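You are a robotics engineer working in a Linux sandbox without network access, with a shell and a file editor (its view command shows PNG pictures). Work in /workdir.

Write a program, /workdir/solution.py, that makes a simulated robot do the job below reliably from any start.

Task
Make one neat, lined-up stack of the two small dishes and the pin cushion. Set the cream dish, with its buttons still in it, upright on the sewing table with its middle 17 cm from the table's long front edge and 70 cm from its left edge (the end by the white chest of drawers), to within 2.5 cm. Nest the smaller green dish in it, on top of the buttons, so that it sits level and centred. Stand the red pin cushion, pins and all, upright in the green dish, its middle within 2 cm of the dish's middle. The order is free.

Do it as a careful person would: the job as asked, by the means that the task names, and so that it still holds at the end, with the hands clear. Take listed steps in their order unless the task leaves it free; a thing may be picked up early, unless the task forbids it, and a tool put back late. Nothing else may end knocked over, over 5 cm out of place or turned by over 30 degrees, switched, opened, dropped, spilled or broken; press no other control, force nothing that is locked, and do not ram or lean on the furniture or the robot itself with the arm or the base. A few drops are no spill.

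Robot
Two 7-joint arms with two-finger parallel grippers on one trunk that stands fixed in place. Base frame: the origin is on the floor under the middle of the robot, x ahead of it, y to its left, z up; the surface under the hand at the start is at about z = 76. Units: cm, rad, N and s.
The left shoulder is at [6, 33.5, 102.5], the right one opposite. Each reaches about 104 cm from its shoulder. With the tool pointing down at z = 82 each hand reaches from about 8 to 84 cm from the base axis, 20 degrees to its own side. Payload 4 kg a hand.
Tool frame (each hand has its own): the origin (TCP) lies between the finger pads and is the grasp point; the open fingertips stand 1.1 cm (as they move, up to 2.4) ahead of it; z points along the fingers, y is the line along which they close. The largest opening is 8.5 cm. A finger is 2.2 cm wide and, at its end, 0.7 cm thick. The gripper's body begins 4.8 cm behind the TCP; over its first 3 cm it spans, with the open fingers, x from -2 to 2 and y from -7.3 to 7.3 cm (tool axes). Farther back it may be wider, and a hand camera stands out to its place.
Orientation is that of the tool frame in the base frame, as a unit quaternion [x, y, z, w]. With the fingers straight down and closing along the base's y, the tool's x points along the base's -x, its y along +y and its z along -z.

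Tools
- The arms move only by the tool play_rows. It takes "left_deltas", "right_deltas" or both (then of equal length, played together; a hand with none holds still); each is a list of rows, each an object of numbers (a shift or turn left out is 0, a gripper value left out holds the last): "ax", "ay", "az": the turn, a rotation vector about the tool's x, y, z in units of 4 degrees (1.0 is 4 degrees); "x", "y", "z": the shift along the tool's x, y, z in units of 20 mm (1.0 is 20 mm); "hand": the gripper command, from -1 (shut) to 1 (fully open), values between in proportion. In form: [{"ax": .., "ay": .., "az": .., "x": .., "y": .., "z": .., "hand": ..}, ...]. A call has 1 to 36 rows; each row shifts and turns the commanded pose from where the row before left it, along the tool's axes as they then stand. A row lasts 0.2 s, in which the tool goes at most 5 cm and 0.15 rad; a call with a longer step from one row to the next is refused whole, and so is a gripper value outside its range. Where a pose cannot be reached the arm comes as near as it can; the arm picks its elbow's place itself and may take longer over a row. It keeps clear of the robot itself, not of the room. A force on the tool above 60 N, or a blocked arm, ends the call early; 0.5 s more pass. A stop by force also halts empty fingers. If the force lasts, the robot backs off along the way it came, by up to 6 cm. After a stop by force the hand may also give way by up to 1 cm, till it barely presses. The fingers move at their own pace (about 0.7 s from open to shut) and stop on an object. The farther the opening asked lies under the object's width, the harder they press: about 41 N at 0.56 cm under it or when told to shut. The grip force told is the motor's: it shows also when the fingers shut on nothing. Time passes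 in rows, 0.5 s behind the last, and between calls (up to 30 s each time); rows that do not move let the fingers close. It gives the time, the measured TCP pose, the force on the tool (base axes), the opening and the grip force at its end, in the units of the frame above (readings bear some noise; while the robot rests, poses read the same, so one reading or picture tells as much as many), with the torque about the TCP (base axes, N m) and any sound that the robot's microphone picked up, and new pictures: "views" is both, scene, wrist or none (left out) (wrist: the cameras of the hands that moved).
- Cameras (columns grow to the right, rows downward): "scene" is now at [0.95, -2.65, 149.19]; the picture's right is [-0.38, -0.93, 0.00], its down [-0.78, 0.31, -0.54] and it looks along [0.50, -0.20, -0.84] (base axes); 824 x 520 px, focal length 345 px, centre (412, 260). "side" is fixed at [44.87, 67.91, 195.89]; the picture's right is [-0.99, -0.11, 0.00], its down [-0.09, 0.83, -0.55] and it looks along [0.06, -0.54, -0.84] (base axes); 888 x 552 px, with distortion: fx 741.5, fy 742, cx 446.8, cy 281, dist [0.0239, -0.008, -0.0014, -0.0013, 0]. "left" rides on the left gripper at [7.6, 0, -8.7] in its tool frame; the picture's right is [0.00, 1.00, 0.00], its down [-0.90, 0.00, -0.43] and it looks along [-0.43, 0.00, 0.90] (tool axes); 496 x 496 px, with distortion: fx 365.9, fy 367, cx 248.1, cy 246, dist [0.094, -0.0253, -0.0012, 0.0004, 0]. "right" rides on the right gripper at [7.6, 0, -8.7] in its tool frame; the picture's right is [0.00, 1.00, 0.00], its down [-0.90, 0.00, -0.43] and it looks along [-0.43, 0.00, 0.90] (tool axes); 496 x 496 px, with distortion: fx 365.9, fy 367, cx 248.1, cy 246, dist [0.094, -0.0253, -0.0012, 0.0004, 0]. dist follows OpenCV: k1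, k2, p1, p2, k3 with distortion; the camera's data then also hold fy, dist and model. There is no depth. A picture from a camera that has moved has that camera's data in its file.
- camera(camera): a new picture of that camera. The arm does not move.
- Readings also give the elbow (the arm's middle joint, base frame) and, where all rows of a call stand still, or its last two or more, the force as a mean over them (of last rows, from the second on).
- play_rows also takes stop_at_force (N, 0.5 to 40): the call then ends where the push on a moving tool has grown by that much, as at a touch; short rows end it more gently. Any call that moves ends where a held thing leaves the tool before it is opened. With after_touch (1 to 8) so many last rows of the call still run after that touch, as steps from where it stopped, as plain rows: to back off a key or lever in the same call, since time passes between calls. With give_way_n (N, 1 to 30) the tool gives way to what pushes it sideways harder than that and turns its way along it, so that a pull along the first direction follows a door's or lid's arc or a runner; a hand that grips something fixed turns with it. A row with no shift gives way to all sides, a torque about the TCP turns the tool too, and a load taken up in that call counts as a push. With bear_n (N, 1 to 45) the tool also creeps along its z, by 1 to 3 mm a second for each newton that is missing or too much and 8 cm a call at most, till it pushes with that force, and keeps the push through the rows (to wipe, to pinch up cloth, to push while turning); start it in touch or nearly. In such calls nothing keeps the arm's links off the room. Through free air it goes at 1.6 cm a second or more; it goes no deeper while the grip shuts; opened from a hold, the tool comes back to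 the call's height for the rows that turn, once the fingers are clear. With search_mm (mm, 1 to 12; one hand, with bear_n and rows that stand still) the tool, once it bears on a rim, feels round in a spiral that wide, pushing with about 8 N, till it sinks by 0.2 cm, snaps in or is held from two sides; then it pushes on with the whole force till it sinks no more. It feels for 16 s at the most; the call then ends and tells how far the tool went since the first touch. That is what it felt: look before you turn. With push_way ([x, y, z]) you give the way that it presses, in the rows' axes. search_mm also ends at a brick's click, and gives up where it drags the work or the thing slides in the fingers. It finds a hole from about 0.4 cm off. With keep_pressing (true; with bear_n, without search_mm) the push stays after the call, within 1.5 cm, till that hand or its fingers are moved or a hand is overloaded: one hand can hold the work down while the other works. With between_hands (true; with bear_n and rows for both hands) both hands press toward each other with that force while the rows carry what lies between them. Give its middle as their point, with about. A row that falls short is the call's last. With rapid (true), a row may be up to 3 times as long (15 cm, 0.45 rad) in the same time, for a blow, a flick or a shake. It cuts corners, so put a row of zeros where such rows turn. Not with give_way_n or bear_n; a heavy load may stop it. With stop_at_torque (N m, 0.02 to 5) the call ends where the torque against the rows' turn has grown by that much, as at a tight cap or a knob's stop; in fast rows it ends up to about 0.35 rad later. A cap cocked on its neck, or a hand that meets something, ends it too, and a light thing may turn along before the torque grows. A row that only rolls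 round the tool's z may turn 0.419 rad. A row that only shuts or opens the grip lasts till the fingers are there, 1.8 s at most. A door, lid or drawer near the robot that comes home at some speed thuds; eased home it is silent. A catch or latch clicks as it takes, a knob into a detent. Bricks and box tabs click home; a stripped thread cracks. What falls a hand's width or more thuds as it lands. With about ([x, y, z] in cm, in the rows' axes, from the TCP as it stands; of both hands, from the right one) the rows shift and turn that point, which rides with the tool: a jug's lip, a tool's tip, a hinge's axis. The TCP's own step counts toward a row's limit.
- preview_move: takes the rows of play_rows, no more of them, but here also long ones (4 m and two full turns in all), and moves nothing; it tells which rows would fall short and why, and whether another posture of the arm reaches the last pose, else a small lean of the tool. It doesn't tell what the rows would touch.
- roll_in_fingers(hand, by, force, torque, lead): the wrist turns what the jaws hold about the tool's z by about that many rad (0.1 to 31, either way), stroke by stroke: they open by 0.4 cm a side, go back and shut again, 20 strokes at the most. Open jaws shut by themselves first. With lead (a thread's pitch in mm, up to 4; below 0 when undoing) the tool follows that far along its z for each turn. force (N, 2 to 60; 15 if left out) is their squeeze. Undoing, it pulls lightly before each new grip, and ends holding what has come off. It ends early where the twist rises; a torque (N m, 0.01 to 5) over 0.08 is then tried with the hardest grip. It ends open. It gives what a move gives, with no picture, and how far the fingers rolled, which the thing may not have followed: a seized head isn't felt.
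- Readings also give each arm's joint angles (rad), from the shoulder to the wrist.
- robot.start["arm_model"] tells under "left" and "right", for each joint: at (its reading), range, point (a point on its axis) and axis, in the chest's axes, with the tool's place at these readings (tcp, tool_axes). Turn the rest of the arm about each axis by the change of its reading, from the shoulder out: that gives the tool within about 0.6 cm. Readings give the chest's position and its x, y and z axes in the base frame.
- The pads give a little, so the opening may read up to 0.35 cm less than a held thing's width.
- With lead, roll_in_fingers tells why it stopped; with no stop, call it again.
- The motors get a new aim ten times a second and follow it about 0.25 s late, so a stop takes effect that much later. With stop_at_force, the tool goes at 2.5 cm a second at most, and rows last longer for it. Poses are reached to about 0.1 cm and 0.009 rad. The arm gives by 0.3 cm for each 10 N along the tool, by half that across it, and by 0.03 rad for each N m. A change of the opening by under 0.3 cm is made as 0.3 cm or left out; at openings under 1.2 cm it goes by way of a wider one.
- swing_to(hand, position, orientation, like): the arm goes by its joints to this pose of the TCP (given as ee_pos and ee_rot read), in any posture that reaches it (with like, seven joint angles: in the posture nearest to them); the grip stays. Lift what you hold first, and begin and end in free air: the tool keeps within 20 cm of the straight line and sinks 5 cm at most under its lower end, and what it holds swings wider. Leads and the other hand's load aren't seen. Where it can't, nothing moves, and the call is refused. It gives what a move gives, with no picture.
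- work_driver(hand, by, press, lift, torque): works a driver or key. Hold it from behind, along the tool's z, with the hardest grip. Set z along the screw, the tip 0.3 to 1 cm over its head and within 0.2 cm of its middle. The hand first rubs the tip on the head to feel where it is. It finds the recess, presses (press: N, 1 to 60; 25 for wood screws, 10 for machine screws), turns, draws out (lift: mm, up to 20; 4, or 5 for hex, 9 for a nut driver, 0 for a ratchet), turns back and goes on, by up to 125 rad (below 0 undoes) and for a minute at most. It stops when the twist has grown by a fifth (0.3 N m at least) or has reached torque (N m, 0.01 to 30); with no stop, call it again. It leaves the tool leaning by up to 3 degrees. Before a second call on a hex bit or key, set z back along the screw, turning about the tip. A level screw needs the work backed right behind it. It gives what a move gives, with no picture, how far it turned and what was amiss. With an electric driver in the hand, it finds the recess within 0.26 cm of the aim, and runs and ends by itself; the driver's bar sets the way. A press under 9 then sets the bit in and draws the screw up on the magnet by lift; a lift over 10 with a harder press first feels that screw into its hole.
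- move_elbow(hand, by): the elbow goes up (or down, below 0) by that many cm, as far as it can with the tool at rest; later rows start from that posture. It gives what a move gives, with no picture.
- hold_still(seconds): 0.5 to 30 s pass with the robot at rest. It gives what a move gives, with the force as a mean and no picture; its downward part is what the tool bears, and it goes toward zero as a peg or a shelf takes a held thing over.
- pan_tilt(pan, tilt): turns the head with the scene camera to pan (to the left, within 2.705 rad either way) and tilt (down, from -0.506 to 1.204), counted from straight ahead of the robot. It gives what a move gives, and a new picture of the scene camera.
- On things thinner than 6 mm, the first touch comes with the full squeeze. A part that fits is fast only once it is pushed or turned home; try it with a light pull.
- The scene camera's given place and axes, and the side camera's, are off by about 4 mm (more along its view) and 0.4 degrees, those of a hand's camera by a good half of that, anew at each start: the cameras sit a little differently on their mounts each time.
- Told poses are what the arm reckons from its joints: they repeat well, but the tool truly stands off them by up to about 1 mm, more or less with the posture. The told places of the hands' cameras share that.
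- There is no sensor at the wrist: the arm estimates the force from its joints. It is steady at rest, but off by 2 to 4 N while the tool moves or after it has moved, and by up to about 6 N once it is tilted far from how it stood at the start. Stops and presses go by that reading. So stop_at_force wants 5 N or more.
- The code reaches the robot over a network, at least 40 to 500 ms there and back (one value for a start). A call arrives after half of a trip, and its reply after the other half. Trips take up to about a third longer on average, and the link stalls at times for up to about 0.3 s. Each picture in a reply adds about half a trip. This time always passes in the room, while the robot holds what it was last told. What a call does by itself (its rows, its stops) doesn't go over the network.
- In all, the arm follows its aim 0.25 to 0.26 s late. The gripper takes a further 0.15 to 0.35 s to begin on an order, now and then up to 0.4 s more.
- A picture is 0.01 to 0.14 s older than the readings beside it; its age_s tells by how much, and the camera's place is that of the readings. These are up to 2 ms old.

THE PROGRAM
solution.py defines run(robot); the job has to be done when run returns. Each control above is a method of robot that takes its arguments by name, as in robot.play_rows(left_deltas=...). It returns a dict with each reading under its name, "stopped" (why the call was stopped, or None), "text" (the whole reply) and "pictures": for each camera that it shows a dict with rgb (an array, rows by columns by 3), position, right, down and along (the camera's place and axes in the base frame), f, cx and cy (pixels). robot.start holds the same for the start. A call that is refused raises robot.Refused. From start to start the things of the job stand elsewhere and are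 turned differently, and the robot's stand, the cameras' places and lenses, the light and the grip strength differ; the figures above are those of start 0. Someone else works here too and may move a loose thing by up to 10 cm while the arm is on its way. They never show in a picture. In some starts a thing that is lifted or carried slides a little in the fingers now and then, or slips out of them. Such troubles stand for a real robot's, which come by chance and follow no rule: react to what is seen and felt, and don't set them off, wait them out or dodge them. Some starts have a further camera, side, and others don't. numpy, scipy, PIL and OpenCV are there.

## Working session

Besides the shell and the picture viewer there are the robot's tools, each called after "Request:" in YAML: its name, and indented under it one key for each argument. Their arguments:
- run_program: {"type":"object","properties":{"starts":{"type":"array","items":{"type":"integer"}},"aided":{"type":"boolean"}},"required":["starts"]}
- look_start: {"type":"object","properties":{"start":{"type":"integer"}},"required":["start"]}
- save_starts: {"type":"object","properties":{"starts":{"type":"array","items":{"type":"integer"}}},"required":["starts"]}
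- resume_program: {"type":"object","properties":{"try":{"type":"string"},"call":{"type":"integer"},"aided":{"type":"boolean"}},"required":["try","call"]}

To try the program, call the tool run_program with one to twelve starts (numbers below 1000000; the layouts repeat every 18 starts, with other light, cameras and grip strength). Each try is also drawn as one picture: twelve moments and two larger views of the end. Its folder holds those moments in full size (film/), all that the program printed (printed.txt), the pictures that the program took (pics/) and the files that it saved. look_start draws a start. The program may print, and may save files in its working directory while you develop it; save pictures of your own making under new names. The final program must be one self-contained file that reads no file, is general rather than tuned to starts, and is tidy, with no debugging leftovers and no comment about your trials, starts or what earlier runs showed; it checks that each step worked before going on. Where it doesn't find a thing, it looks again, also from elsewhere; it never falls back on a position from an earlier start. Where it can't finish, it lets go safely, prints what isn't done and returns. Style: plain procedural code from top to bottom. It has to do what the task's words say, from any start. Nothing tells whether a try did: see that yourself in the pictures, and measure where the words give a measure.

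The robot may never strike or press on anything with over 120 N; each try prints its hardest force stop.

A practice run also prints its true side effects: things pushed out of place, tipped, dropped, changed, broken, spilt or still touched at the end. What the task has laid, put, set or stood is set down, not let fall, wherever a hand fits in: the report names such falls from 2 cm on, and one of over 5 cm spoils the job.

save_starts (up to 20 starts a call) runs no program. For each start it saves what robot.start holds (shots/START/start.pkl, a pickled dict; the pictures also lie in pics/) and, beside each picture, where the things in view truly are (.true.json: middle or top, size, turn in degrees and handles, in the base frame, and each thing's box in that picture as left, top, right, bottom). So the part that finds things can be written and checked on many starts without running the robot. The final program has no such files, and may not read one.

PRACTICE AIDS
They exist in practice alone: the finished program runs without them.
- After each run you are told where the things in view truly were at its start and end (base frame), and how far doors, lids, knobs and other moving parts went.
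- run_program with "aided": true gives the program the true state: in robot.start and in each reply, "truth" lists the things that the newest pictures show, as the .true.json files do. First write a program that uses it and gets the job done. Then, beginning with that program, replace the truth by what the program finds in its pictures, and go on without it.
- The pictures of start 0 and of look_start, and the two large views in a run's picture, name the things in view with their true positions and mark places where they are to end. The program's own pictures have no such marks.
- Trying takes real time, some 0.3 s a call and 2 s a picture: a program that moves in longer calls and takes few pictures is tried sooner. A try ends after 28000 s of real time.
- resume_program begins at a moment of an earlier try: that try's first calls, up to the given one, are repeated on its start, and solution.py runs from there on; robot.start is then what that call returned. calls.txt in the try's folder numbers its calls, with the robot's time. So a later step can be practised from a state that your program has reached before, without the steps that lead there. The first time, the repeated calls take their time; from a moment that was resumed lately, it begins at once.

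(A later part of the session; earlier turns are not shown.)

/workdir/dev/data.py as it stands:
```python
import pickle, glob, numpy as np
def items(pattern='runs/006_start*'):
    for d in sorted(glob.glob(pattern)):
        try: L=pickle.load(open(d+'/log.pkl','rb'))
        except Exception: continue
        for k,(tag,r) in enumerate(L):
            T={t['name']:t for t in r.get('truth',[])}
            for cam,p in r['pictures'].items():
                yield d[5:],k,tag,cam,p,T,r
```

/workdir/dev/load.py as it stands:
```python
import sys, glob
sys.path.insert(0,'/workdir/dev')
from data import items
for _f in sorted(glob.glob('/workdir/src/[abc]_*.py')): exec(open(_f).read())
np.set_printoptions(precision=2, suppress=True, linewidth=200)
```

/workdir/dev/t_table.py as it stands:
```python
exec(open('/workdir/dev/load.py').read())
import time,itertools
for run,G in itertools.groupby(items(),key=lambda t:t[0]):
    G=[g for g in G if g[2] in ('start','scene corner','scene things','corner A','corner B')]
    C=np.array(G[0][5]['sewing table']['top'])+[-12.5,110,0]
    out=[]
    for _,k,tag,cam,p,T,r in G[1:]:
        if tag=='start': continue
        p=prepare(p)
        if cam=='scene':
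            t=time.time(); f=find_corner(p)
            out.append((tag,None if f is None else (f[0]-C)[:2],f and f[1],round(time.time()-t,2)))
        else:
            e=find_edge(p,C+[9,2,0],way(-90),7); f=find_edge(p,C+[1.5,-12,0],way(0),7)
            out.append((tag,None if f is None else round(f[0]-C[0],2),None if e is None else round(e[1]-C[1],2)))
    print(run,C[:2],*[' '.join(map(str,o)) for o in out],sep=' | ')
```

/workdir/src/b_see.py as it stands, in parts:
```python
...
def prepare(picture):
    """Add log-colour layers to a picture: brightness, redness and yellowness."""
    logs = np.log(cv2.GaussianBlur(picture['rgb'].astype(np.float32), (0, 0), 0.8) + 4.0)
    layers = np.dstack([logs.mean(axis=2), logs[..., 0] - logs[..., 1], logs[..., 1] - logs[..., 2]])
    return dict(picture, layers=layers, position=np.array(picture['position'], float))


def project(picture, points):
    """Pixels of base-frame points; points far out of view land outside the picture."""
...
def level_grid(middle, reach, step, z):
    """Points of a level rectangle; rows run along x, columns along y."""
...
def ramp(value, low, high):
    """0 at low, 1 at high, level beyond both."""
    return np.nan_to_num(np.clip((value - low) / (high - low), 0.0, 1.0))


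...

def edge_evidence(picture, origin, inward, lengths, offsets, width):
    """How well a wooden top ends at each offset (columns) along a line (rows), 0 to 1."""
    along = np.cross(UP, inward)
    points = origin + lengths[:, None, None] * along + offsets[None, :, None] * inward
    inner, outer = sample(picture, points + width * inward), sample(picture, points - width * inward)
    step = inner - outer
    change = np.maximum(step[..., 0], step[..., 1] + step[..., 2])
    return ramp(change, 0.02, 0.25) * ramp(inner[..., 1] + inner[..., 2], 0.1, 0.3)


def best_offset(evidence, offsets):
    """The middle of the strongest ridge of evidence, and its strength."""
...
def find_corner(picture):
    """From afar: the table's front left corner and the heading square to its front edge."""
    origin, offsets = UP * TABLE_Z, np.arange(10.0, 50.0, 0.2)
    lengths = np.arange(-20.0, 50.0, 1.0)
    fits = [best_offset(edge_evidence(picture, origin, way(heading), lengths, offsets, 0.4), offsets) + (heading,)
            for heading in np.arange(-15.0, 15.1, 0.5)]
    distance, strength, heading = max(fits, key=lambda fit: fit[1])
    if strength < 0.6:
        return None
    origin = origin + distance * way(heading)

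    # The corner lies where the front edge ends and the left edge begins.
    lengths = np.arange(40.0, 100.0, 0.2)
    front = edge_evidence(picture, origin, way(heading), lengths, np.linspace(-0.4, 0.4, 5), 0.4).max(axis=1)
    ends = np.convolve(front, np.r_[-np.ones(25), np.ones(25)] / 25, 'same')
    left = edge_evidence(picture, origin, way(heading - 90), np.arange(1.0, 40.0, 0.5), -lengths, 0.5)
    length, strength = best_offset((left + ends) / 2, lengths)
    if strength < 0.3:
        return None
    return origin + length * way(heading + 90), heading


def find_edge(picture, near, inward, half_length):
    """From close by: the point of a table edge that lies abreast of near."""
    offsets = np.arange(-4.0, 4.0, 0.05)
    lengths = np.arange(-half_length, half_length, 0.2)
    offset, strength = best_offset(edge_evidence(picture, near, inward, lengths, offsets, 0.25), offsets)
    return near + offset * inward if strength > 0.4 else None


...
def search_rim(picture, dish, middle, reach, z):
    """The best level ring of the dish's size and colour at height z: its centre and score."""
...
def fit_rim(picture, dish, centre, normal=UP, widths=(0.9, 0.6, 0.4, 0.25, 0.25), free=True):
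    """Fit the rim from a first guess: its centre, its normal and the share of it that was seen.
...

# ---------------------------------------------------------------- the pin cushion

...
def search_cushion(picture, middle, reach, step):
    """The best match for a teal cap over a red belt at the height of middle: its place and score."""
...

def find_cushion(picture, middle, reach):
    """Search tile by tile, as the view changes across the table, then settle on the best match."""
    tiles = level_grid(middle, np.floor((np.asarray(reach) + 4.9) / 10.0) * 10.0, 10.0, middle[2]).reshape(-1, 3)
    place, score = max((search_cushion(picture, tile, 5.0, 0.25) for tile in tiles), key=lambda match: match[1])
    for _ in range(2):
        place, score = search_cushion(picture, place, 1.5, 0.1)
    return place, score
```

View /workdir/v/a.png

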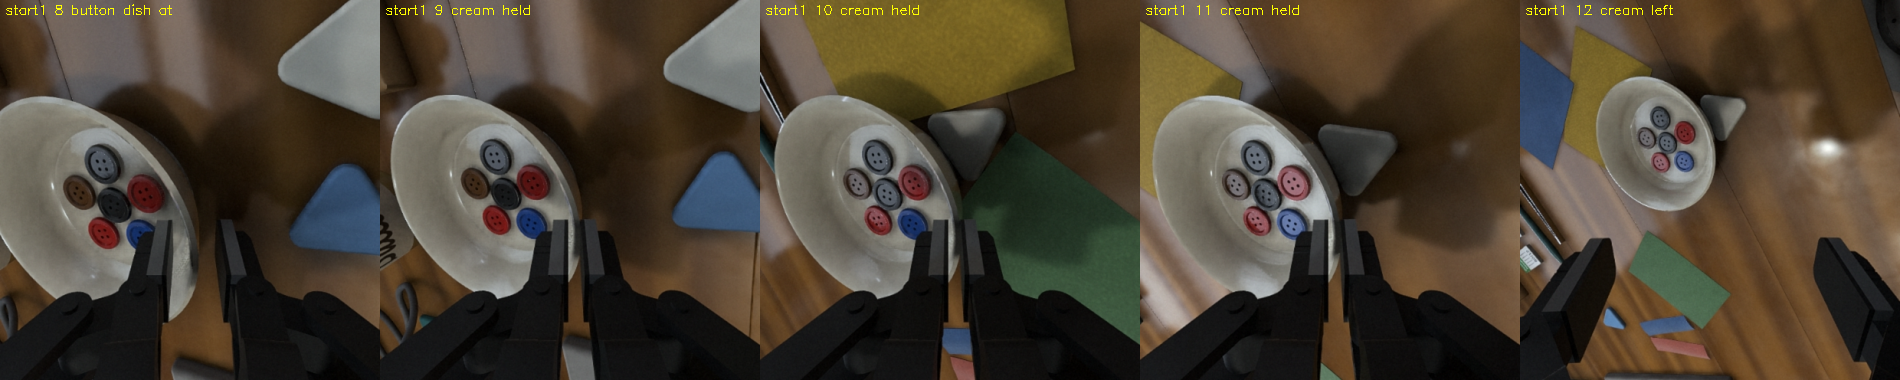

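```bash
cd /workdir && cat > src/a_head.py <<'EOF'
"""Stack the cream dish, the green dish and the pin cushion on the sewing table.

Lengths are in cm and angles in degrees, in the robot's base frame, unless noted.
A thing's pose is a dict with its centre (for a dish, that of the rim) and its normal.
"""
import cv2
import numpy as np
from scipy.optimize import least_squares
from scipy.spatial.transform import Rotation

UP = np.array([0.0, 0.0, 1.0])
TABLE_Z = 76.0
FROM_FRONT, FROM_LEFT = 17.0, 70.0

# radius, height: of a dish's rim, or the cushion's radius and the height of its middle.
# lean, roll: of the tool that takes it. A dish is pinched by its wall, depth below the rim.
# gap: the opening for the approach. headings: of the tool, best first, to take it.
# contrast: the mix of brightness, redness and yellowness that sets a dish off.
CREAM = dict(name='cream dish', hand='left', radius=5.95, height=3.6, lean=23.0, roll=-90.0, depth=2.2, gap=2.2,
             headings=(-10.0, -40.0, 15.0), contrast=(0.6, -3.0, -0.3), redness=(-0.08, 0.25))
GREEN = dict(name='green dish', hand='right', radius=4.95, height=2.1, lean=33.0, roll=90.0, depth=1.3, gap=1.7,
             headings=(-10.0, 15.0, -35.0), contrast=(0.25, -3.5, 0.0), redness=(-0.45, 0.05))
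CUSHION = dict(name='pin cushion', hand='right', radius=3.4, height=2.25, lean=62.0, roll=180.0,
               headings=(-40.0, -20.0, 0.0))
CUSHION_AXES = np.array([CUSHION['radius'], CUSHION['radius'], CUSHION['height']])
BUTTONS = 1.15        # height of the buttons' tops in the cream dish
GREEN_FLOOR = 0.5     # height of the green dish's floor
CLEARANCE = 2.6       # of a carried thing over the table and the small tools on it
ATTEMPTS = 6

OPEN = 8.5
TIP = 2.4             # how far the nearly shut fingertips stand ahead of the TCP
WRIST = 31.0          # how far the wrist's centre lies behind it
WRIST_RANGE = (30.5, 71.0)
CAMERA_AT, CAMERA_LOOKS = np.array([7.6, 0.0, -8.7]), np.array([-0.43, 0.0, 0.903])
SIDE = dict(left=1.0, right=-1.0)
PARK_JOINTS = [-0.6, 0.0, 0.0, 1.8, 0.0, 1.3, 2.1]
LOW_GRIP_JOINTS = [1.0, 0.6, 0.0, 1.8, -1.8, -1.1, 0.9]

readings = {}         # the robot's latest
table = {}            # its front left corner and the heading square to its front edge


# ---------------------------------------------------------------- geometry

def unit(vector):
    vector = np.asarray(vector, float)
    return vector / np.linalg.norm(vector, axis=-1, keepdims=True)


def way(heading):
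    """The level unit vector with this heading."""
    return np.array([np.cos(np.radians(heading)), np.sin(np.radians(heading)), 0.0])


def bearing(vector):
    return float(np.degrees(np.arctan2(vector[1], vector[0])))


def at_height(point, z):
    return np.array([point[0], point[1], z])


def apart(a, b):
    """The level distance between two points."""
    return float(np.hypot(a[0] - b[0], a[1] - b[1]))


def angle_between(a, b):
    return float(np.degrees(np.arccos(np.clip(unit(a) @ unit(b), -1.0, 1.0))))


def turn_onto(a, b):
    """The shortest rotation that takes the unit vector a to b."""
    return Rotation.from_quat(np.r_[np.cross(a, b), 1.0 + a @ b]).as_matrix()


def aim(lean, heading, roll):
    """The tool pointing down, leant toward a heading and rolled about its fingers."""
    return Rotation.from_euler('ZYZ', [heading, 180.0 - lean, roll], degrees=True).as_matrix()


def on_table(back, from_left, z=TABLE_Z):
    """A point given by its distances from the table's front and left edges."""
    return at_height(table['corner'] + back * way(table['heading']) + from_left * way(table['heading'] - 90), z)


def tilt(pose):
    return angle_between(pose['normal'], UP)


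def base_height(thing, pose):
    """The height of a thing's lowest point over the table."""
    foot = 0.7 * thing['radius'] * np.sin(np.radians(tilt(pose)))
    return pose['centre'][2] - thing['height'] - foot - TABLE_Z
EOF
python - <<'EOF'
s=open('/workdir/src/b_see.py').read()
i=s.index("# ---------------------------------------------------------------- the pin cushion")
s=s[:i].rstrip()+'''


def fit_any_rim(picture, dish, guesses, enough):
    """Fit from one guess after another till enough of the rim is seen; give the best fit."""
    best = dict(share=0.0)
    for centre, normal in guesses:
        start = fit_rim(picture, dish, centre, normal, widths=(0.9, 0.5), free=False)
        for fit in (fit_rim(picture, dish, start['centre'], normal, widths=(0.5, 0.35, 0.25, 0.25)),
                    fit_rim(picture, dish, centre, normal)):
            if fit['share'] > best['share'] + 0.03 and tilt(fit) < 40.0:
                best = fit
        if best['share'] >= enough:
            break
    return best


def locate_dish(picture, dish, near, reach):
    """The pose of a dish that lies within reach of near, level or not, or None."""
    centre, _ = search_rim(picture, dish, near, reach, near[2])
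    guesses = [(centre, UP)] + [(centre + UP * lift, unit(UP + slope * way(heading)))
                                for slope, lift in ((0.2, 0.5), (0.45, 1.0)) for heading in range(0, 360, 60)]
    fit = fit_any_rim(picture, dish, guesses, 0.85)
    return fit if fit['share'] > 0.65 and -1.5 < base_height(dish, fit) < 5.0 else None


'''+s[i:]
i=s.index("def find_cushion(")
s=s[:i]+'''def locate_cushion(picture, near, reach, least=0.25):
    """The pose of the cushion within reach of near, or None.

    The search goes tile by tile, as the view changes across the table.
    """
    tiles = level_grid(near, np.floor((np.asarray(reach) + 4.9) / 10.0) * 10.0, 10.0, near[2]).reshape(-1, 3)
    centre, score = max((search_cushion(picture, tile, 5.0, 0.25) for tile in tiles), key=lambda match: match[1])
    for _ in range(2):
        centre, score = search_cushion(picture, centre, 1.5, 0.1)
    return dict(centre=centre, normal=UP, score=score) if score > least else None


def locate(picture, thing, near, reach):
    if thing is CUSHION:
        return locate_cushion(picture, near, reach)
    return locate_dish(picture, thing, near, reach)
'''
s=s.replace("    return ramp(change, 0.02, 0.25) *","    return ramp(change, 0.02, full) *").replace("offsets, width):\n    \"\"\"How well","offsets, width, full=0.25):\n    \"\"\"How well")
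s=s.replace("lengths, offsets, 0.4), offsets) + (heading,)","lengths, offsets, 0.2, 0.8), offsets) + (heading,)").replace("    if strength < 0.6:\n        return None\n    origin","    if strength < 0.3:\n        return None\n    origin")
open('/workdir/src/b_see.py','w').write(s)
EOF
cat > src/c_move.py <<'EOF'


# ---------------------------------------------------------------- the arms

def keep(reply):
    readings.update(reply)
    return reply


def tool_pose(hand):
    return np.array(readings[hand + '_ee_pos']), Rotation.from_quat(readings[hand + '_ee_rot']).as_matrix()


def gap_command(gap):
    return float(np.clip(2.0 * gap / OPEN - 1.0, -1.0, 1.0))


def move(robot, hand, position, rotation, step=4.0, gap=None, touch=None):
    """Go straight to a pose, step cm a row, and stop at a force of touch. Tell if it got there."""
    start, facing = tool_pose(hand)
    turn = Rotation.from_matrix(facing.T @ rotation).as_rotvec()
    count = max(1, int(np.ceil(max(np.linalg.norm(position - start) / step, np.linalg.norm(turn) / 0.1))))
    rows = []
    for index in range(count):
        axes = facing @ Rotation.from_rotvec(turn * index / count).as_matrix()
        values = np.r_[axes.T @ (position - start) / 2.0, np.degrees(turn) / 4.0] / count
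        rows.append(dict(zip(('x', 'y', 'z', 'ax', 'ay', 'az'), values.tolist())))
    if gap is not None:
        rows[0]['hand'] = gap_command(gap)
    options = {} if touch is None else dict(stop_at_force=touch)
    for first in range(0, count, 36):
        if keep(robot.play_rows(**{hand + '_deltas': rows[first:first + 36]}, **options))['stopped']:
            break
    reached, facing = tool_pose(hand)
    return np.linalg.norm(reached - position) < 0.5 and Rotation.from_matrix(facing.T @ rotation).magnitude() < 0.06


def shift(robot, hand, by, **options):
    position, rotation = tool_pose(hand)
    return move(robot, hand, position + by, rotation, **options)


def withdraw(robot, hand, distance, **options):
    """Back away along the fingers."""
    return shift(robot, hand, -distance * tool_pose(hand)[1][:, 2], **options)


def swing(robot, hand, position, rotation, like):
    keep(robot.swing_to(hand=hand, position=position.tolist(),
                        orientation=Rotation.from_matrix(rotation).as_quat().tolist(), like=like))


def grip(robot, hand, gap):
    keep(robot.play_rows(**{hand + '_deltas': [dict(hand=gap_command(gap))]}))


def park(robot, hand):
    """Raise the hand well over everything and put it aside, out of the head's view."""
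    position, rotation = tool_pose(hand)
    if position[2] < TABLE_Z + 22.0:
        move(robot, hand, at_height(position, TABLE_Z + 24.0), rotation, gap=OPEN)
    place = np.array([28.0, 50.0 * SIDE[hand], TABLE_Z + 32.0])
    if np.linalg.norm(position - place) > 1.0:
        swing(robot, hand, place, aim(0.0, 0.0, -90.0 * SIDE[hand]), PARK_JOINTS)


def look(robot, camera):
    return prepare(robot.camera(camera=camera)['pictures'][camera])


def look_around(robot, pan, down):
    """Turn the head (rad) and take a picture once it stands."""
    if np.abs(np.subtract(readings['head pan, tilt'], (pan, down))).max() > 0.02:
        keep(robot.pan_tilt(pan=pan, tilt=down))
    return look(robot, 'scene')


def look_down_at(robot, hand, point, distance):
    """Bring the hand's camera to a distance from a point, with the fingers straight down."""
    rotation = aim(0.0, 0.0, -90.0 * SIDE[hand])
    move(robot, hand, point - rotation @ (CAMERA_AT + distance * CAMERA_LOOKS), rotation)
    return look(robot, hand)


def within_reach(hand, position, rotation):
    """Is the wrist neither too near the shoulder nor too far, and clear of the trunk?"""
    wrist = position - WRIST * rotation[:, 2]
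    distance = np.linalg.norm(wrist - [6.0, 33.5 * SIDE[hand], 102.5])
    return WRIST_RANGE[0] < distance < WRIST_RANGE[1] and (wrist[0] > 28.0 or wrist[1] * SIDE[hand] > 20.0)
EOF
cat > src/d_job.py <<'EOF'


# ---------------------------------------------------------------- finding things

def find_goal(robot):
    """Measure the table's edges: roughly with the head's camera, then closely with a hand's."""
    for pan, down in ((0.45, 0.95), (0.25, 1.05), (0.7, 0.85), (0.0, 0.9)):
        found = find_corner(look_around(robot, pan, down))
        if found is None:
            continue
        table['corner'], table['heading'] = found
        inward, rightward = way(table['heading']), way(table['heading'] - 90)
        for distance, back in ((36.0, 14.0), (42.0, 20.0)):
            left = find_edge(look_down_at(robot, 'left', on_table(back, 6.0), distance), on_table(back, 0.0), rightward, 12.0)
            if left is not None:
                break
        for distance, along in ((36.0, FROM_LEFT - 20.0), (42.0, FROM_LEFT - 30.0)):
            front = find_edge(look_down_at(robot, 'left', on_table(12.0, along), distance), on_table(0.0, along + 3.0), inward, 10.0)
            if front is not None:
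                break
        park(robot, 'left')
        if left is not None and front is not None:
            table['corner'] = left + ((front - left) @ inward) * inward
            return on_table(FROM_FRONT, FROM_LEFT)
    raise RuntimeError("the table's edges were not found")


def seek(robot, thing):
    """Find a thing anywhere on the table: with the head's camera, else with the hand's."""
    z = TABLE_Z + thing['height']
    for pan, down in ((0.0, 0.85), (0.35, 0.75), (-0.35, 0.95)):
        picture = look_around(robot, pan, down)
        if thing is CUSHION:
            pose = locate_cushion(picture, on_table(40.0, 70.0, z), (30.0, 50.0))
        else:
            centre, _ = search_rim(picture, thing, on_table(40.0, 70.0), (35.0, 55.0), z)
            pose = fit_rim(picture, thing, centre, free=False)
            pose = pose if pose['share'] > 0.7 else None
        if pose is not None:
            return pose
    for back, along in ((22.0, 70.0), (42.0, 55.0), (42.0, 80.0)):
        spot = on_table(back, along, z)
        pose = locate(look_down_at(robot, thing['hand'], spot, 42.0), thing, spot, 25.0)
        if pose is not None:
            break
    park(robot, thing['hand'])
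    if pose is None:
        raise RuntimeError('the %s was not found' % thing['name'])
    return pose


def settled(thing, pose):
    """A pose that is all but flat on the table, made exactly so."""
    if tilt(pose) < 3.0 and abs(base_height(thing, pose)) < 0.7:
        return dict(pose, centre=at_height(pose['centre'], TABLE_Z + thing['height']), normal=UP)
    return pose


# ---------------------------------------------------------------- taking and carrying

def grasp_pose(thing, pose, heading):
    """The tool's pose for pinching a dish's near wall, or for taking the cushion under its pins."""
    slope = turn_onto(UP, pose['normal'])
    rotation = slope @ aim(thing['lean'], heading, thing['roll'])
    along = rotation[:, 2]
    if thing is CUSHION:
        return pose['centre'] + 0.35 * UP - 0.7 * along, rotation
    tip = pose['centre'] - (thing['radius'] - 0.1) * slope @ way(heading) + thing['depth'] * along
    outer_tip = tip[2] - (thing['gap'] / 2 + 0.7) * np.hypot(along[0], along[1])
    too_low = max(0.0, TABLE_Z + 0.2 - outer_tip)
    return tip - (TIP - too_low / along[2]) * along, rotation


def choose_heading(thing, pose, wanted, obstacles=()):
    """The heading nearest to the wanted one that the arm reaches, with room for the fingers."""
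    for heading in sorted(np.arange(-45.0, 126.0, 5.0) * -SIDE[thing['hand']], key=lambda h: abs(h - wanted)):
        position, rotation = grasp_pose(thing, pose, heading)
        half_width = 6.0 if thing is CUSHION else 2.2
        room = [apart(position - back * way(heading), centre) - radius - half_width
                for centre, radius in obstacles for back in (-1.0, 2.0, 5.0)]
        if within_reach(thing['hand'], position, rotation) and min(room, default=1.0) > 0.0:
            return float(heading)
    raise RuntimeError('the %s is out of reach' % thing['name'])


def in_tool(hand, pose):
    position, rotation = tool_pose(hand)
    return dict(pose, centre=rotation.T @ (pose['centre'] - position), normal=rotation.T @ pose['normal'])


def in_base(hand, grasp):
    position, rotation = tool_pose(hand)
    return dict(grasp, centre=position + rotation @ grasp['centre'], normal=rotation @ grasp['normal'])


def holding_pose(thing, grasp, centre, heading):
    """The tool's pose that holds a thing level with its centre at a place."""
    rotation = aim(thing['lean'], heading, thing['roll'])
    rotation = turn_onto(rotation @ grasp['normal'], UP) @ rotation
    return centre - rotation @ grasp['centre'], rotation


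def holds(thing):
    """Do the fingers press on something as wide as this thing?"""
    hand = thing['hand']
    narrowest, widest = (4.5, 7.6) if thing is CUSHION else (0.3, 1.1)
    return readings[hand + '_gripper_force'] > 1.5 and narrowest < readings[hand + '_finger_gap'] < widest


def see_grasp(robot, thing, grasp):
    """How the thing sits in the fingers now, or None if it has left them."""
    hand = thing['hand']
    if not holds(thing):
        return None
    picture, pose = look(robot, hand), in_base(hand, grasp)
    if thing is CUSHION:
        seen = locate_cushion(picture, pose['centre'], 0.0, least=0.1)
        if seen is None:
            return None
        # One view gives only a line of sight; the cushion is taken to have slid straight down.
        sight = seen['centre'] - picture['position']
        seen['centre'] = picture['position'] + sight * apart(pose['centre'], picture['position']) / np.hypot(*sight[:2])
        return in_tool(hand, dict(seen, normal=pose['normal']))
    along = tool_pose(hand)[1][:, 2]
    outward = unit(at_height(along, 0.0))
    guesses = [(pose['centre'] + slide * along - thing['radius'] * droop * UP, unit(pose['normal'] + droop * outward))
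               for droop in (0.0, 0.15, 0.3) for slide in (0.0, 0.8, 1.6)]
    seen = fit_any_rim(picture, thing, guesses, 0.55 if thing is CREAM else 0.75)
    return in_tool(hand, seen) if seen['share'] > 0.35 else None


def slid(grasp, since):
    return float(np.linalg.norm(grasp['centre'] - since['centre']))


def close_in_on_dish(robot, dish, pose, heading):
    """Bring the open fingers astride the wall, looking anew on the way. Give the dish's pose, or None."""
    hand = dish['hand']
    for back, gap, leeway in ((20.0, OPEN, 3.0), (10.0, OPEN, 1.5), (3.5, dish['gap'], 0.4)):
        for _ in range(3):
            position, rotation = grasp_pose(dish, pose, heading)
            move(robot, hand, position - back * rotation[:, 2], rotation, gap=gap)
            seen = locate_dish(look(robot, hand), dish, pose['centre'], 12.0)
            if seen is None:
                return None
            change, pose = apart(seen['centre'], pose['centre']), settled(dish, seen)
            if change < leeway:
                break
            if back < 10.0 and change > 1.5:
                withdraw(robot, hand, 6.0)
        else:
            return None
    if not move(robot, hand, *grasp_pose(dish, pose, heading), step=0.5, touch=8.0):
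        return None
    seen = fit_rim(look(robot, hand), dish, pose['centre'], pose['normal'], widths=(0.5, 0.35, 0.25))
    return pose if seen['share'] > 0.35 and apart(seen['centre'], pose['centre']) < 0.8 else None


def close_in_on_cushion(robot, pose, heading):
    """Slide the open fingers round the cushion, under its pins. Give its pose, or None."""
    for back, up, leeway in ((16.0, 14.0, 3.0), (13.0, 7.0, 1.5), (8.0, 1.0, 0.5)):
        for _ in range(3):
            position, rotation = grasp_pose(CUSHION, pose, heading)
            move(robot, 'right', position - back * way(heading) + up * UP, rotation, gap=OPEN)
            seen = locate_cushion(look(robot, 'right'), pose['centre'], 12.0)
            if seen is None:
                return None
            change, pose = apart(seen['centre'], pose['centre']), seen
            if change < leeway:
                break
            if change > 2.0:
                shift(robot, 'right', (14.0 - up) * UP)
        else:
            return None
    position, rotation = grasp_pose(CUSHION, pose, heading)
    if not (move(robot, 'right', position - 6.0 * way(heading), rotation)
            and move(robot, 'right', position, rotation, step=0.5, touch=8.0)):
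        return None
    seen = locate_cushion(look(robot, 'right'), pose['centre'], 0.0, least=0.1)
    return pose if seen is not None and apart(seen['centre'], pose['centre']) < 1.2 else None


def take(robot, thing, pose, heading):
    """Grip a thing and lift it. Give how it sits in the fingers, or None with the fingers free."""
    hand = thing['hand']
    if thing is CUSHION:
        swing(robot, hand, np.array([52.0, -6.0, TABLE_Z + 27.0]), aim(thing['lean'], -20.0, thing['roll']), LOW_GRIP_JOINTS)
        pose = close_in_on_cushion(robot, pose, heading)
    else:
        pose = close_in_on_dish(robot, thing, pose, heading)
    if pose is None:
        back_off(robot, thing)
        return None
    for gap in (6.1, 5.7, 5.3) if thing is CUSHION else (0.0,):
        grip(robot, hand, gap)
        if readings[hand + '_gripper_force'] > 5.0:
            break
    grasp = first = see_grasp(robot, thing, in_tool(hand, pose))
    if first is not None:
        shift(robot, hand, CLEARANCE * UP, step=0.5)
        grasp = see_grasp(robot, thing, first)
    if grasp is not None and slid(grasp, first) < 0.6:
        return grasp
    print('The %s is not held well; taking it anew.' % thing['name'])
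    if grasp is not None:
        lower(robot, thing, grasp, base_height(thing, pose))
    let_go(robot, thing)
    return None


def carry(robot, thing, grasp, place, base, heading, leg=7.0):
    """Carry a thing level till its base is that high over a place, checking the grasp after each leg.

    Give how it sits in the fingers then, or None if it has left them.
    """
    hand = thing['hand']
    start, first_heading = in_base(hand, grasp)['centre'], bearing(tool_pose(hand)[1][:, 2])
    end = at_height(place, TABLE_Z + base + thing['height'])
    legs = int(np.ceil(max(apart(start, end) / leg, abs(heading - first_heading) / 25.0, 1e-3)))
    for done in np.arange(1, legs + 1) / legs:
        centre = at_height(start + done * (end - start), end[2])
        facing = first_heading + done * (heading - first_heading)
        for _ in range(3):
            sunk = end[2] - in_base(hand, grasp)['centre'][2]
            if sunk > 0.5:
                shift(robot, hand, sunk * UP, step=1.0)
            arrived = move(robot, hand, *holding_pose(thing, grasp, centre, facing), step=1.5)
            before, grasp = grasp, see_grasp(robot, thing, grasp)
            if grasp is None:
                print('The %s has slipped out; taking it anew.' % thing['name'])
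                return None
            if arrived and slid(grasp, before) < 0.35:
                break
        else:
            raise RuntimeError('the %s cannot be carried on' % thing['name'])
    return grasp


def lower(robot, thing, grasp, base):
    """Lower a held thing gently till its base is that high, or till it touches."""
    drop = base_height(thing, in_base(thing['hand'], grasp)) - base
    if drop > 0.0:
        shift(robot, thing['hand'], -drop * UP, step=0.3, touch=7.0)


def back_off(robot, thing):
    """Draw the fingers clear of a thing, to where the camera sees all of it."""
    hand = thing['hand']
    if thing is CUSHION:
        withdraw(robot, hand, 6.0, step=0.6)
        shift(robot, hand, 9.0 * UP - 5.0 * tool_pose(hand)[1][:, 2], step=2.0, gap=OPEN)
    else:
        withdraw(robot, hand, 3.0, step=0.4)
        withdraw(robot, hand, 8.0, step=2.0, gap=OPEN)


def let_go(robot, thing):
    """Open only as far as frees the thing, and back off."""
    hand = thing['hand']
    grip(robot, hand, 7.6 if thing is CUSHION else 1.8 if thing is CREAM else 1.0)
    back_off(robot, thing)


# ---------------------------------------------------------------- the job

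def wanted_heading(thing, failures):
    return table['heading'] + thing['headings'][failures // 2 % len(thing['headings'])]


def placing_heading(thing, place, base):
    """Near the robot, the hand works from its own side."""
    pose = dict(centre=at_height(place, TABLE_Z + base + thing['height']), normal=UP)
    return choose_heading(thing, pose, -85.0 * SIDE[thing['hand']])


def set_cream_dish(robot, goal):
    for attempt in range(ATTEMPTS):
        pose = seek(robot, CREAM)
        grasp = take(robot, CREAM, pose, choose_heading(CREAM, pose, wanted_heading(CREAM, attempt)))
        seen = None
        if grasp is not None:
            grasp = carry(robot, CREAM, grasp, goal, CLEARANCE, placing_heading(CREAM, goal, 0.0))
            if grasp is not None:
                lower(robot, CREAM, grasp, -0.2)
            let_go(robot, CREAM)
            seen = locate_dish(look(robot, 'left'), CREAM, goal + UP * CREAM['height'], 5.0)
        park(robot, 'left')
        if seen is not None and apart(seen['centre'], goal) < 1.0 and tilt(seen) < 4.0:
            print('The cream dish stands %.1f cm from its place.' % apart(seen['centre'], goal))
            return settled(CREAM, seen)
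    raise RuntimeError('the cream dish is not in its place')


def bring_over_stack(robot, thing, grasp, stack):
    """Carry a thing low to the side of the stack, then just over the cream dish's rim to its middle."""
    over = CREAM['height'] + 1.0
    heading = placing_heading(thing, stack, over)
    offset = at_height(in_base(thing['hand'], grasp)['centre'] - stack, 0.0)
    distance = CREAM['radius'] + thing['radius'] + (5.0 if thing is CUSHION else 2.0)
    if np.linalg.norm(offset) > distance:
        grasp = carry(robot, thing, grasp, stack + distance * unit(offset), CLEARANCE, heading)
    return grasp and carry(robot, thing, grasp, stack, over, heading, leg=5.0)


def see_nest(picture, near):
    """The poses of the cream dish and, if it sits level and centred in it, of the green dish."""
    cream = locate_dish(picture, CREAM, near, 12.0)
    if cream is None:
        return None, None
    seat = cream['centre'] + UP * (BUTTONS + GREEN['height'] - CREAM['height'])
    green = fit_rim(picture, GREEN, seat, cream['normal'], widths=(0.6, 0.35, 0.25), free=False)
    return cream, green if green['share'] > 0.75 and apart(green['centre'], seat) < 0.8 else None


def nest_green_dish(robot, cream):
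    for attempt in range(ATTEMPTS):
        pose = seek(robot, GREEN)
        heading = choose_heading(GREEN, pose, wanted_heading(GREEN, attempt), [(cream['centre'], CREAM['radius'])])
        grasp = take(robot, GREEN, pose, heading)
        green = None
        if grasp is not None:
            grasp = bring_over_stack(robot, GREEN, grasp, cream['centre'])
            if grasp is not None:
                # The outer finger must stay over the cream dish's rim; the dish slides the last bit.
                position, rotation = tool_pose('right')
                lowest = max(TABLE_Z + 5.95, position[2] - base_height(GREEN, in_base('right', grasp)) + BUTTONS + 0.2)
                move(robot, 'right', at_height(position + 0.3 * way(bearing(rotation[:, 2])), lowest), rotation, step=0.3, touch=7.0)
            let_go(robot, GREEN)
            seen, green = see_nest(look(robot, 'right'), cream['centre'])
            cream = seen or cream
        park(robot, 'right')
        if green is not None:
            print('The green dish sits level, %.1f cm off centre.' % apart(green['centre'], cream['centre']))
            return cream, green
    raise RuntimeError('the green dish is not nested')


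def stand_cushion(robot, green):
    floor = BUTTONS + GREEN_FLOOR
    for attempt in range(ATTEMPTS):
        pose = seek(robot, CUSHION)
        heading = choose_heading(CUSHION, pose, wanted_heading(CUSHION, attempt), [(green['centre'], CREAM['radius'])])
        grasp = take(robot, CUSHION, pose, heading)
        seen = None
        if grasp is not None:
            if apart(pose['centre'], green['centre']) > 30.0:
                grasp = carry(robot, CUSHION, grasp, pose['centre'] - 12.0 * way(heading), CLEARANCE, heading)
            grasp = grasp and bring_over_stack(robot, CUSHION, grasp, green['centre'])
            if grasp is not None:
                lower(robot, CUSHION, grasp, floor)
            let_go(robot, CUSHION)
            seen = locate_cushion(look(robot, 'right'), at_height(green['centre'], TABLE_Z + floor + CUSHION['height']), 0.0, least=0.1)
        park(robot, 'right')
        if seen is not None and apart(seen['centre'], green['centre']) < 1.3:
            print('The pin cushion stands %.1f cm off centre.' % apart(seen['centre'], green['centre']))
            return
    raise RuntimeError('the pin cushion is not in the green dish')


def run(robot):
    keep(robot.start)
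    park(robot, 'left')
    park(robot, 'right')
    goal = find_goal(robot)
    cream = set_cream_dish(robot, goal)
    cream, green = nest_green_dish(robot, cream)
    stand_cushion(robot, green)
    look_around(robot, 0.0, 0.85)
EOF
cat > dev/wrap.py <<'EOF'


# ---- development trace
import sys as _sys, traceback as _tb, pickle as _pk
_T = open('trace.txt', 'w'); _LOG = []
def _fmt(v):
    if isinstance(v, dict): return '{' + ' '.join('%s=%s' % (k, _fmt(x)) for k, x in v.items() if k in ('centre', 'normal', 'share', 'score')) + '}' if 'centre' in v else v.get('name', 'dict')
    if isinstance(v, (tuple, list)): return '(' + ', '.join(_fmt(x) for x in v) + ')'
    if isinstance(v, np.ndarray): return '[' + ' '.join('%.2f' % x for x in v.ravel()) + ']'
    if isinstance(v, (float, np.floating)): return '%.2f' % v
    return str(v)
def _say(*a): _T.write(' '.join(map(str, a)) + '\n'); _T.flush()
def _who(): return '>'.join(f.name for f in _tb.extract_stack() if f.name in globals() and f.name[0] != '_' and f.name not in ('run', 'keep'))
class _Proxy:
    def __init__(s, robot): s._r = robot; s.start = robot.start; s.Refused = robot.Refused; s.n = 0
    def __getattr__(s, name):
        def _call(**k):
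            try: r = getattr(s._r, name)(**k)
            except s.Refused as e:
                _say('REFUSED', name, _who(), e); raise
            s.n += 1
            if name == 'camera':
                _LOG.append(('%d %s' % (s.n, _who()), r)); _say(s.n, 'pic#%d' % (len(_LOG) - 1), k['camera'], *[('T:%s %s t%s' % (t['name'], t['centre'], t['tilt'])) for t in r.get('truth', []) if t['name'] in ('button dish', 'pin dish', 'pin cushion')])
            elif name != 'pan_tilt':
                h = k.get('hand') or ('left' if 'left_deltas' in k else 'right')
                _say(s.n, r['clock'], _who(), h[0], r[h + '_ee_pos'], 'F', r[h + '_contact_force'], 'gap', r[h + '_finger_gap'], r[h + '_gripper_force'], 'q', [round(x, 1) for x in r[h + '_joint angles']], str(r['stopped'] or '')[:90])
            return r
        return _call
def _spy(name):
    f = globals()[name]
    def _g(*a, **k):
        r = f(*a, **k)
        if name != 'move': _say('     ', name, '->', _fmt(r))
        elif not r: _say('      NOT ARRIVED, wanted', _fmt(a[2]))
        return r
    globals()[name] = _g
for _n in 'move find_corner find_edge find_goal seek locate_dish locate_cushion see_grasp choose_heading see_nest'.split():
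    if _n in globals(): _spy(_n)
_run, _print = run, print
def print(*a): _print(*a); _say('PRINT', *a)
def run(robot):
    try: _run(_Proxy(robot))
    except Exception: _say(_tb.format_exc()); _print(_tb.format_exc()[-600:])
    _pk.dump([('start', robot.start)] + _LOG, open('log.pkl', 'wb'))
EOF
cat > mk.sh <<'EOF'
#!/bin/sh
# ./mk.sh [extra dev files]  -> solution.py
cat src/*.py "$@" > solution.py && python -m py_compile solution.py && rm -rf __pycache__ && wc -l solution.py
EOF
chmod +x mk.sh; ./mk.sh dev/wrap.py; python dev/t_table.py | cut -c1-200; df -h /workdir | tail -1
```

```text
838 solution.py
006_start1 | [21. 70.] | scene corner [0.49 0.98] 0.0 0.21 | corner A -1.3 -0.04 | scene things [0.64 0.77] 0.0 0.09 | corner B -0.06 -0.03
006_start2 | [31. 65.] | scene corner [-0.37  0.35] 0.0 0.09 | corner A -0.04 -0.35 | scene things [-0.51  0.6 ] 0.0 0.09 | corner B 0.0 -0.32
006_start3 | [31. 65.] | scene corner [-0.15 -0.79] -0.5 0.1 | corner A -0.09 -0.25 | scene things [-0.33 -0.28] -0.5 0.11 | corner B -0.01 -0.32
006_start4 | [21. 70.] | scene corner [0.49 0.89] 0.0 0.09 | corner A -1.37 -0.21 | scene things [0.77 0.56] 0.0 0.1 | corner B 0.36 -0.17
006_start6 | [31. 65.] | scene corner [-0.2   0.64] 0.0 0.09 | corner A 0.1 -0.21 | scene things [-0.05  0.89] 0.0 0.08 | corner B 0.04 -0.13
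006_start7 | [21. 75.] | scene corner [-1.53 10.02] 0.5 0.08 | corner A -0.22 0.02 | scene things [-0.82 -8.04] 0.0 0.09 | corner B -0.39 0.16
/dev/vda        252G  2.0G   80G   3% /
```

```bash
cd /workdir && python - <<'EOF'
exec(open('/workdir/dev/load.py').read())
ims=[]
for run,k,tag,cam,p,T,r in items():
    if tag=='scene corner':
        P=prepare(p); g=level_grid((45,65),(35,40),0.25,76)[::-1,::-1].copy()
        rgb=cv2.remap(p['rgb'][:,:,::-1],project(P,g).astype(np.float32),None,cv2.INTER_LINEAR)
        ims.append((255*(rgb/255.)**.7).astype(np.uint8))
cv2.imwrite('v/a.png',np.vstack([np.hstack(ims[:3]),np.hstack(ims[3:])]))
EOF
```

```text
(no output)
```

View /workdir/v/a.png

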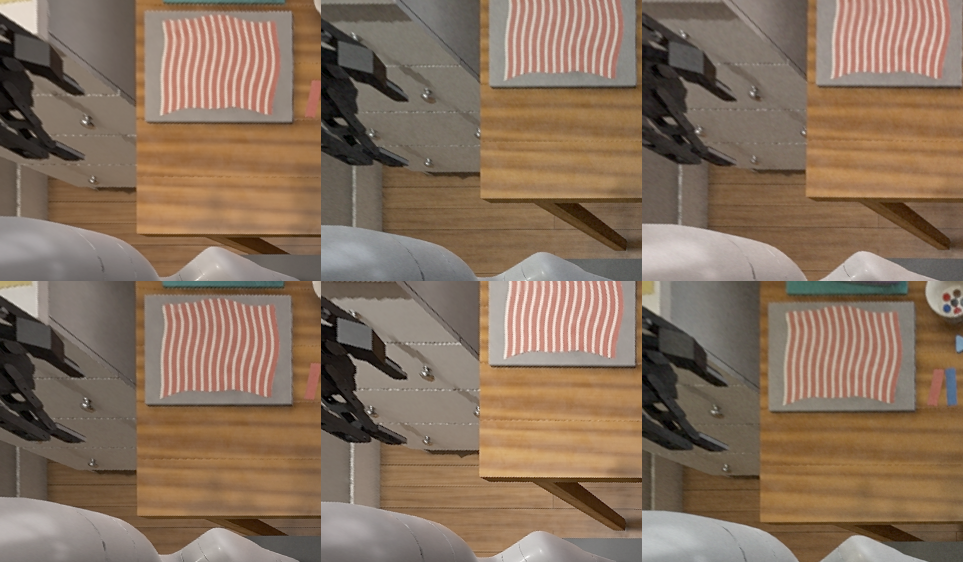

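```bash
cd /workdir && python - <<'EOF'
s=open('src/b_see.py').read()
i=s.index("\n    # The corner lies where"); j=s.index("def find_edge(")
s=s[:i]+'''    offsets = np.arange(-100.0, -40.0, 0.2)
    evidence = edge_evidence(picture, origin, way(heading - 90), np.arange(2.0, 40.0, 0.5), offsets, 0.5)
    distance, strength = best_offset(evidence, offsets)
    return (origin + distance * way(heading - 90), heading) if strength > 0.55 else None


'''+s[j:]
open('src/b_see.py','w').write(s)
EOF
python dev/t_table.py | cut -c1-200; ./mk.sh dev/wrap.py
```

```text
006_start1 | [21. 70.] | scene corner [0.49 1.01] 0.0 0.1 | corner A -1.3 -0.04 | scene things [0.64 0.74] 0.0 0.1 | corner B -0.06 -0.03
006_start2 | [31. 65.] | scene corner [-0.37  0.3 ] 0.0 0.09 | corner A -0.04 -0.35 | scene things [-0.51  0.53] 0.0 0.09 | corner B 0.0 -0.32
006_start3 | [31. 65.] | scene corner [-0.15 -0.86] -0.5 0.1 | corner A -0.09 -0.25 | scene things [-0.34 -0.43] -0.5 0.1 | corner B -0.01 -0.32
006_start4 | [21. 70.] | scene corner [0.49 0.94] 0.0 0.1 | corner A -1.37 -0.21 | scene things [0.77 0.6 ] 0.0 0.1 | corner B 0.36 -0.17
006_start6 | [31. 65.] | scene corner [-0.2   0.54] 0.0 0.1 | corner A 0.1 -0.21 | scene things [-0.05  0.83] 0.0 0.1 | corner B 0.04 -0.13
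006_start7 | [21. 75.] | scene corner [-1.45  0.49] 0.5 0.1 | corner A -0.22 0.02 | scene things [-0.82  0.85] 0.0 0.1 | corner B -0.39 0.16
832 solution.py
```

Request:
run_program:
  starts: [7]
  aided: true

```text
start 7: the program ran to its end; ended at 90 s after 71 calls; force stops 0; side effects: pin dish is still touched; picture: runs/007_start7/film.png
truly, at the start (base frame, cm): button dish middle [74.9, 26.1, 77.8], turned -88.0 degrees; sewing table top [33.5, -35.0, 76.0], turned -90.0 degrees; pin dish middle [69.5, -7.8, 77.1], turned -90.0 degrees; pin cushion middle [81.4, -18.5, 78.3], turned -90.0 degrees; jersey swatch middle [54.0, 19.4, 76.0], its own corners [[47.5, 23.5, 76.0], [47.9, 15.0, 76.0], [60.4, 15.3, 76.0], [60.0, 23.8, 76.0]], 100% lying open; fabric offcut middle [54.5, 27.2, 76.1], its own corners [[49.7, 28.2, 76.1], [50.1, 25.8, 76.1], [59.3, 26.3, 76.1], [58.8, 28.8, 76.1]], 100% lying open; fabric offcut middle [54.4, 31.1, 76.1], its own corners [[50.0, 33.3, 76.1], [49.8, 30.8, 76.1], [58.8, 29.0, 76.1], [59.0, 31.5, 76.1]], 100% lying open; woven swatch middle [54.5, 8.4, 76.1], its own corners [[48.6, 13.3, 76.1], [47.9, 4.9, 76.1], [60.3, 3.5, 76.1], [61.0, 11.9, 76.1]], 100% lying open; tailors chalk middle [65.3, 24.6, 76.3], turned -60.0 degrees; tailors chalk middle [65.3, 18.5, 76.3], turned -90.0 degrees; needle air button middle [69.6, -29.0, 98.3], slid to -0.0 (shut 0.0, open 0.3); foot pressure dial middle [75.8, -24.3, 101.8], turned to -0.0 degrees (shut -60.0, open 60.0); tweezers middle [63.8, 3.0, 76.4], turned -90.0 degrees; tweezer leg middle [63.2, 3.8, 76.4], turned to -0.0 degrees (shut 0.0, open 5.0); button middle [72.7, 25.3, 76.9], turned 112.0 degrees; lint brush middle [67.1,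 6.8, 76.5], turned -85.0 degrees
truly, at the end (base frame, cm): button dish middle [36.2, 4.9, 77.8], turned -164.0 degrees; sewing table top [33.5, -35.0, 76.0], turned -90.0 degrees; pin dish middle [53.4, -1.5, 79.7], turned -20.0 degrees; pin cushion middle [81.4, -18.5, 78.3], turned -90.0 degrees; woven swatch middle [54.0, -3.1, 76.1], its own corners [[47.4, 0.9, 76.1], [48.0, -7.6, 76.1], [60.5, -7.0, 76.1], [59.9, 1.4, 76.1]], 100% lying open; woven swatch middle [54.5, 8.4, 76.1], its own corners [[48.6, 13.3, 76.1], [47.9, 4.9, 76.1], [60.3, 3.5, 76.1], [61.0, 11.9, 76.1]], 100% lying open; button middle [38.5, 3.4, 76.9], turned -64.0 degrees; tweezer leg middle [63.2, 3.8, 76.4], turned to -0.0 degrees (shut 0.0, open 5.0); button middle [36.2, 1.7, 76.9], turned -113.0 degrees; tweezers middle [63.8, 3.0, 76.4], turned -90.0 degrees; button middle [36.3, 4.4, 76.9], turned 86.0 degrees; button middle [37.7, 6.5, 76.9], turned -14.0 degrees; button middle [34.0, 3.7, 76.9], turned -163.0 degrees; button middle [34.9, 6.6, 76.9], turned 36.0 degrees; lint brush middle [67.1, 6.8, 76.5], turned -85.0 degrees; needle pack middle [73.5, 0.0, 76.3], turned -96.0 degrees
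truly, parts that move: needle air button slides from 0 (shut) to 3 (open) mm: -0 at the start, -0 to -0 on the way, -0 at the end; foot pressure dial turns from -60 (shut) to 60 (open) degrees: -0 at the start, -0 to -0 on the way, -0 at the end; tweezer leg turns from 0 (shut) to 5 (open) degrees: -0 at the start, -0 to -0 on the way, -0 at the end; red tension dial turns from -60 (shut) to 60 (open) degrees: -0 at the start, -0 to -0 on the way, -0 at the end; green tension dial turns from -60 (shut) to 60 (open) degrees: -0 at the start, -0 to -0 on the way, -0 at the end; feed dog slides from -3 (shut) to 3 (open) mm: 0 at the start, 0 to 0 on the way, 0 at the end; presser foot slides from -1 (shut) to 5 (open) mm: -0 at the start, -0 to -0 on the way, -0 at the end; yellow tension dial turns from -60 (shut) to 60 (open) degrees: -0 at the start, -0 to -0 on the way, -0 at the end
The cream dish stands 0.2 cm from its place.
xy(robot))
         ~~~~^^^^^^^^^^^^^^^
  File "solution.py", line 786, in run
    cream, green = nest_green_dish(robot, cream)
                   ~~~~~~~~~~~~~~~^^^^^^^^^^^^^^
  File "solution.py", line 742, in nest_green_dish
    grasp = bring_over_stack(robot, GREEN, grasp, cream['centre'])
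  File "solution.py", line 721, in bring_over_stack
    grasp = carry(robot, thing, grasp, stack + distance * unit(offset), CLEARANCE, heading)
  File "solution.py", line 655, in carry
    raise RuntimeError('the %s cannot be carried on' % thing['name'])
RuntimeError: the green dish cannot be carried on
```

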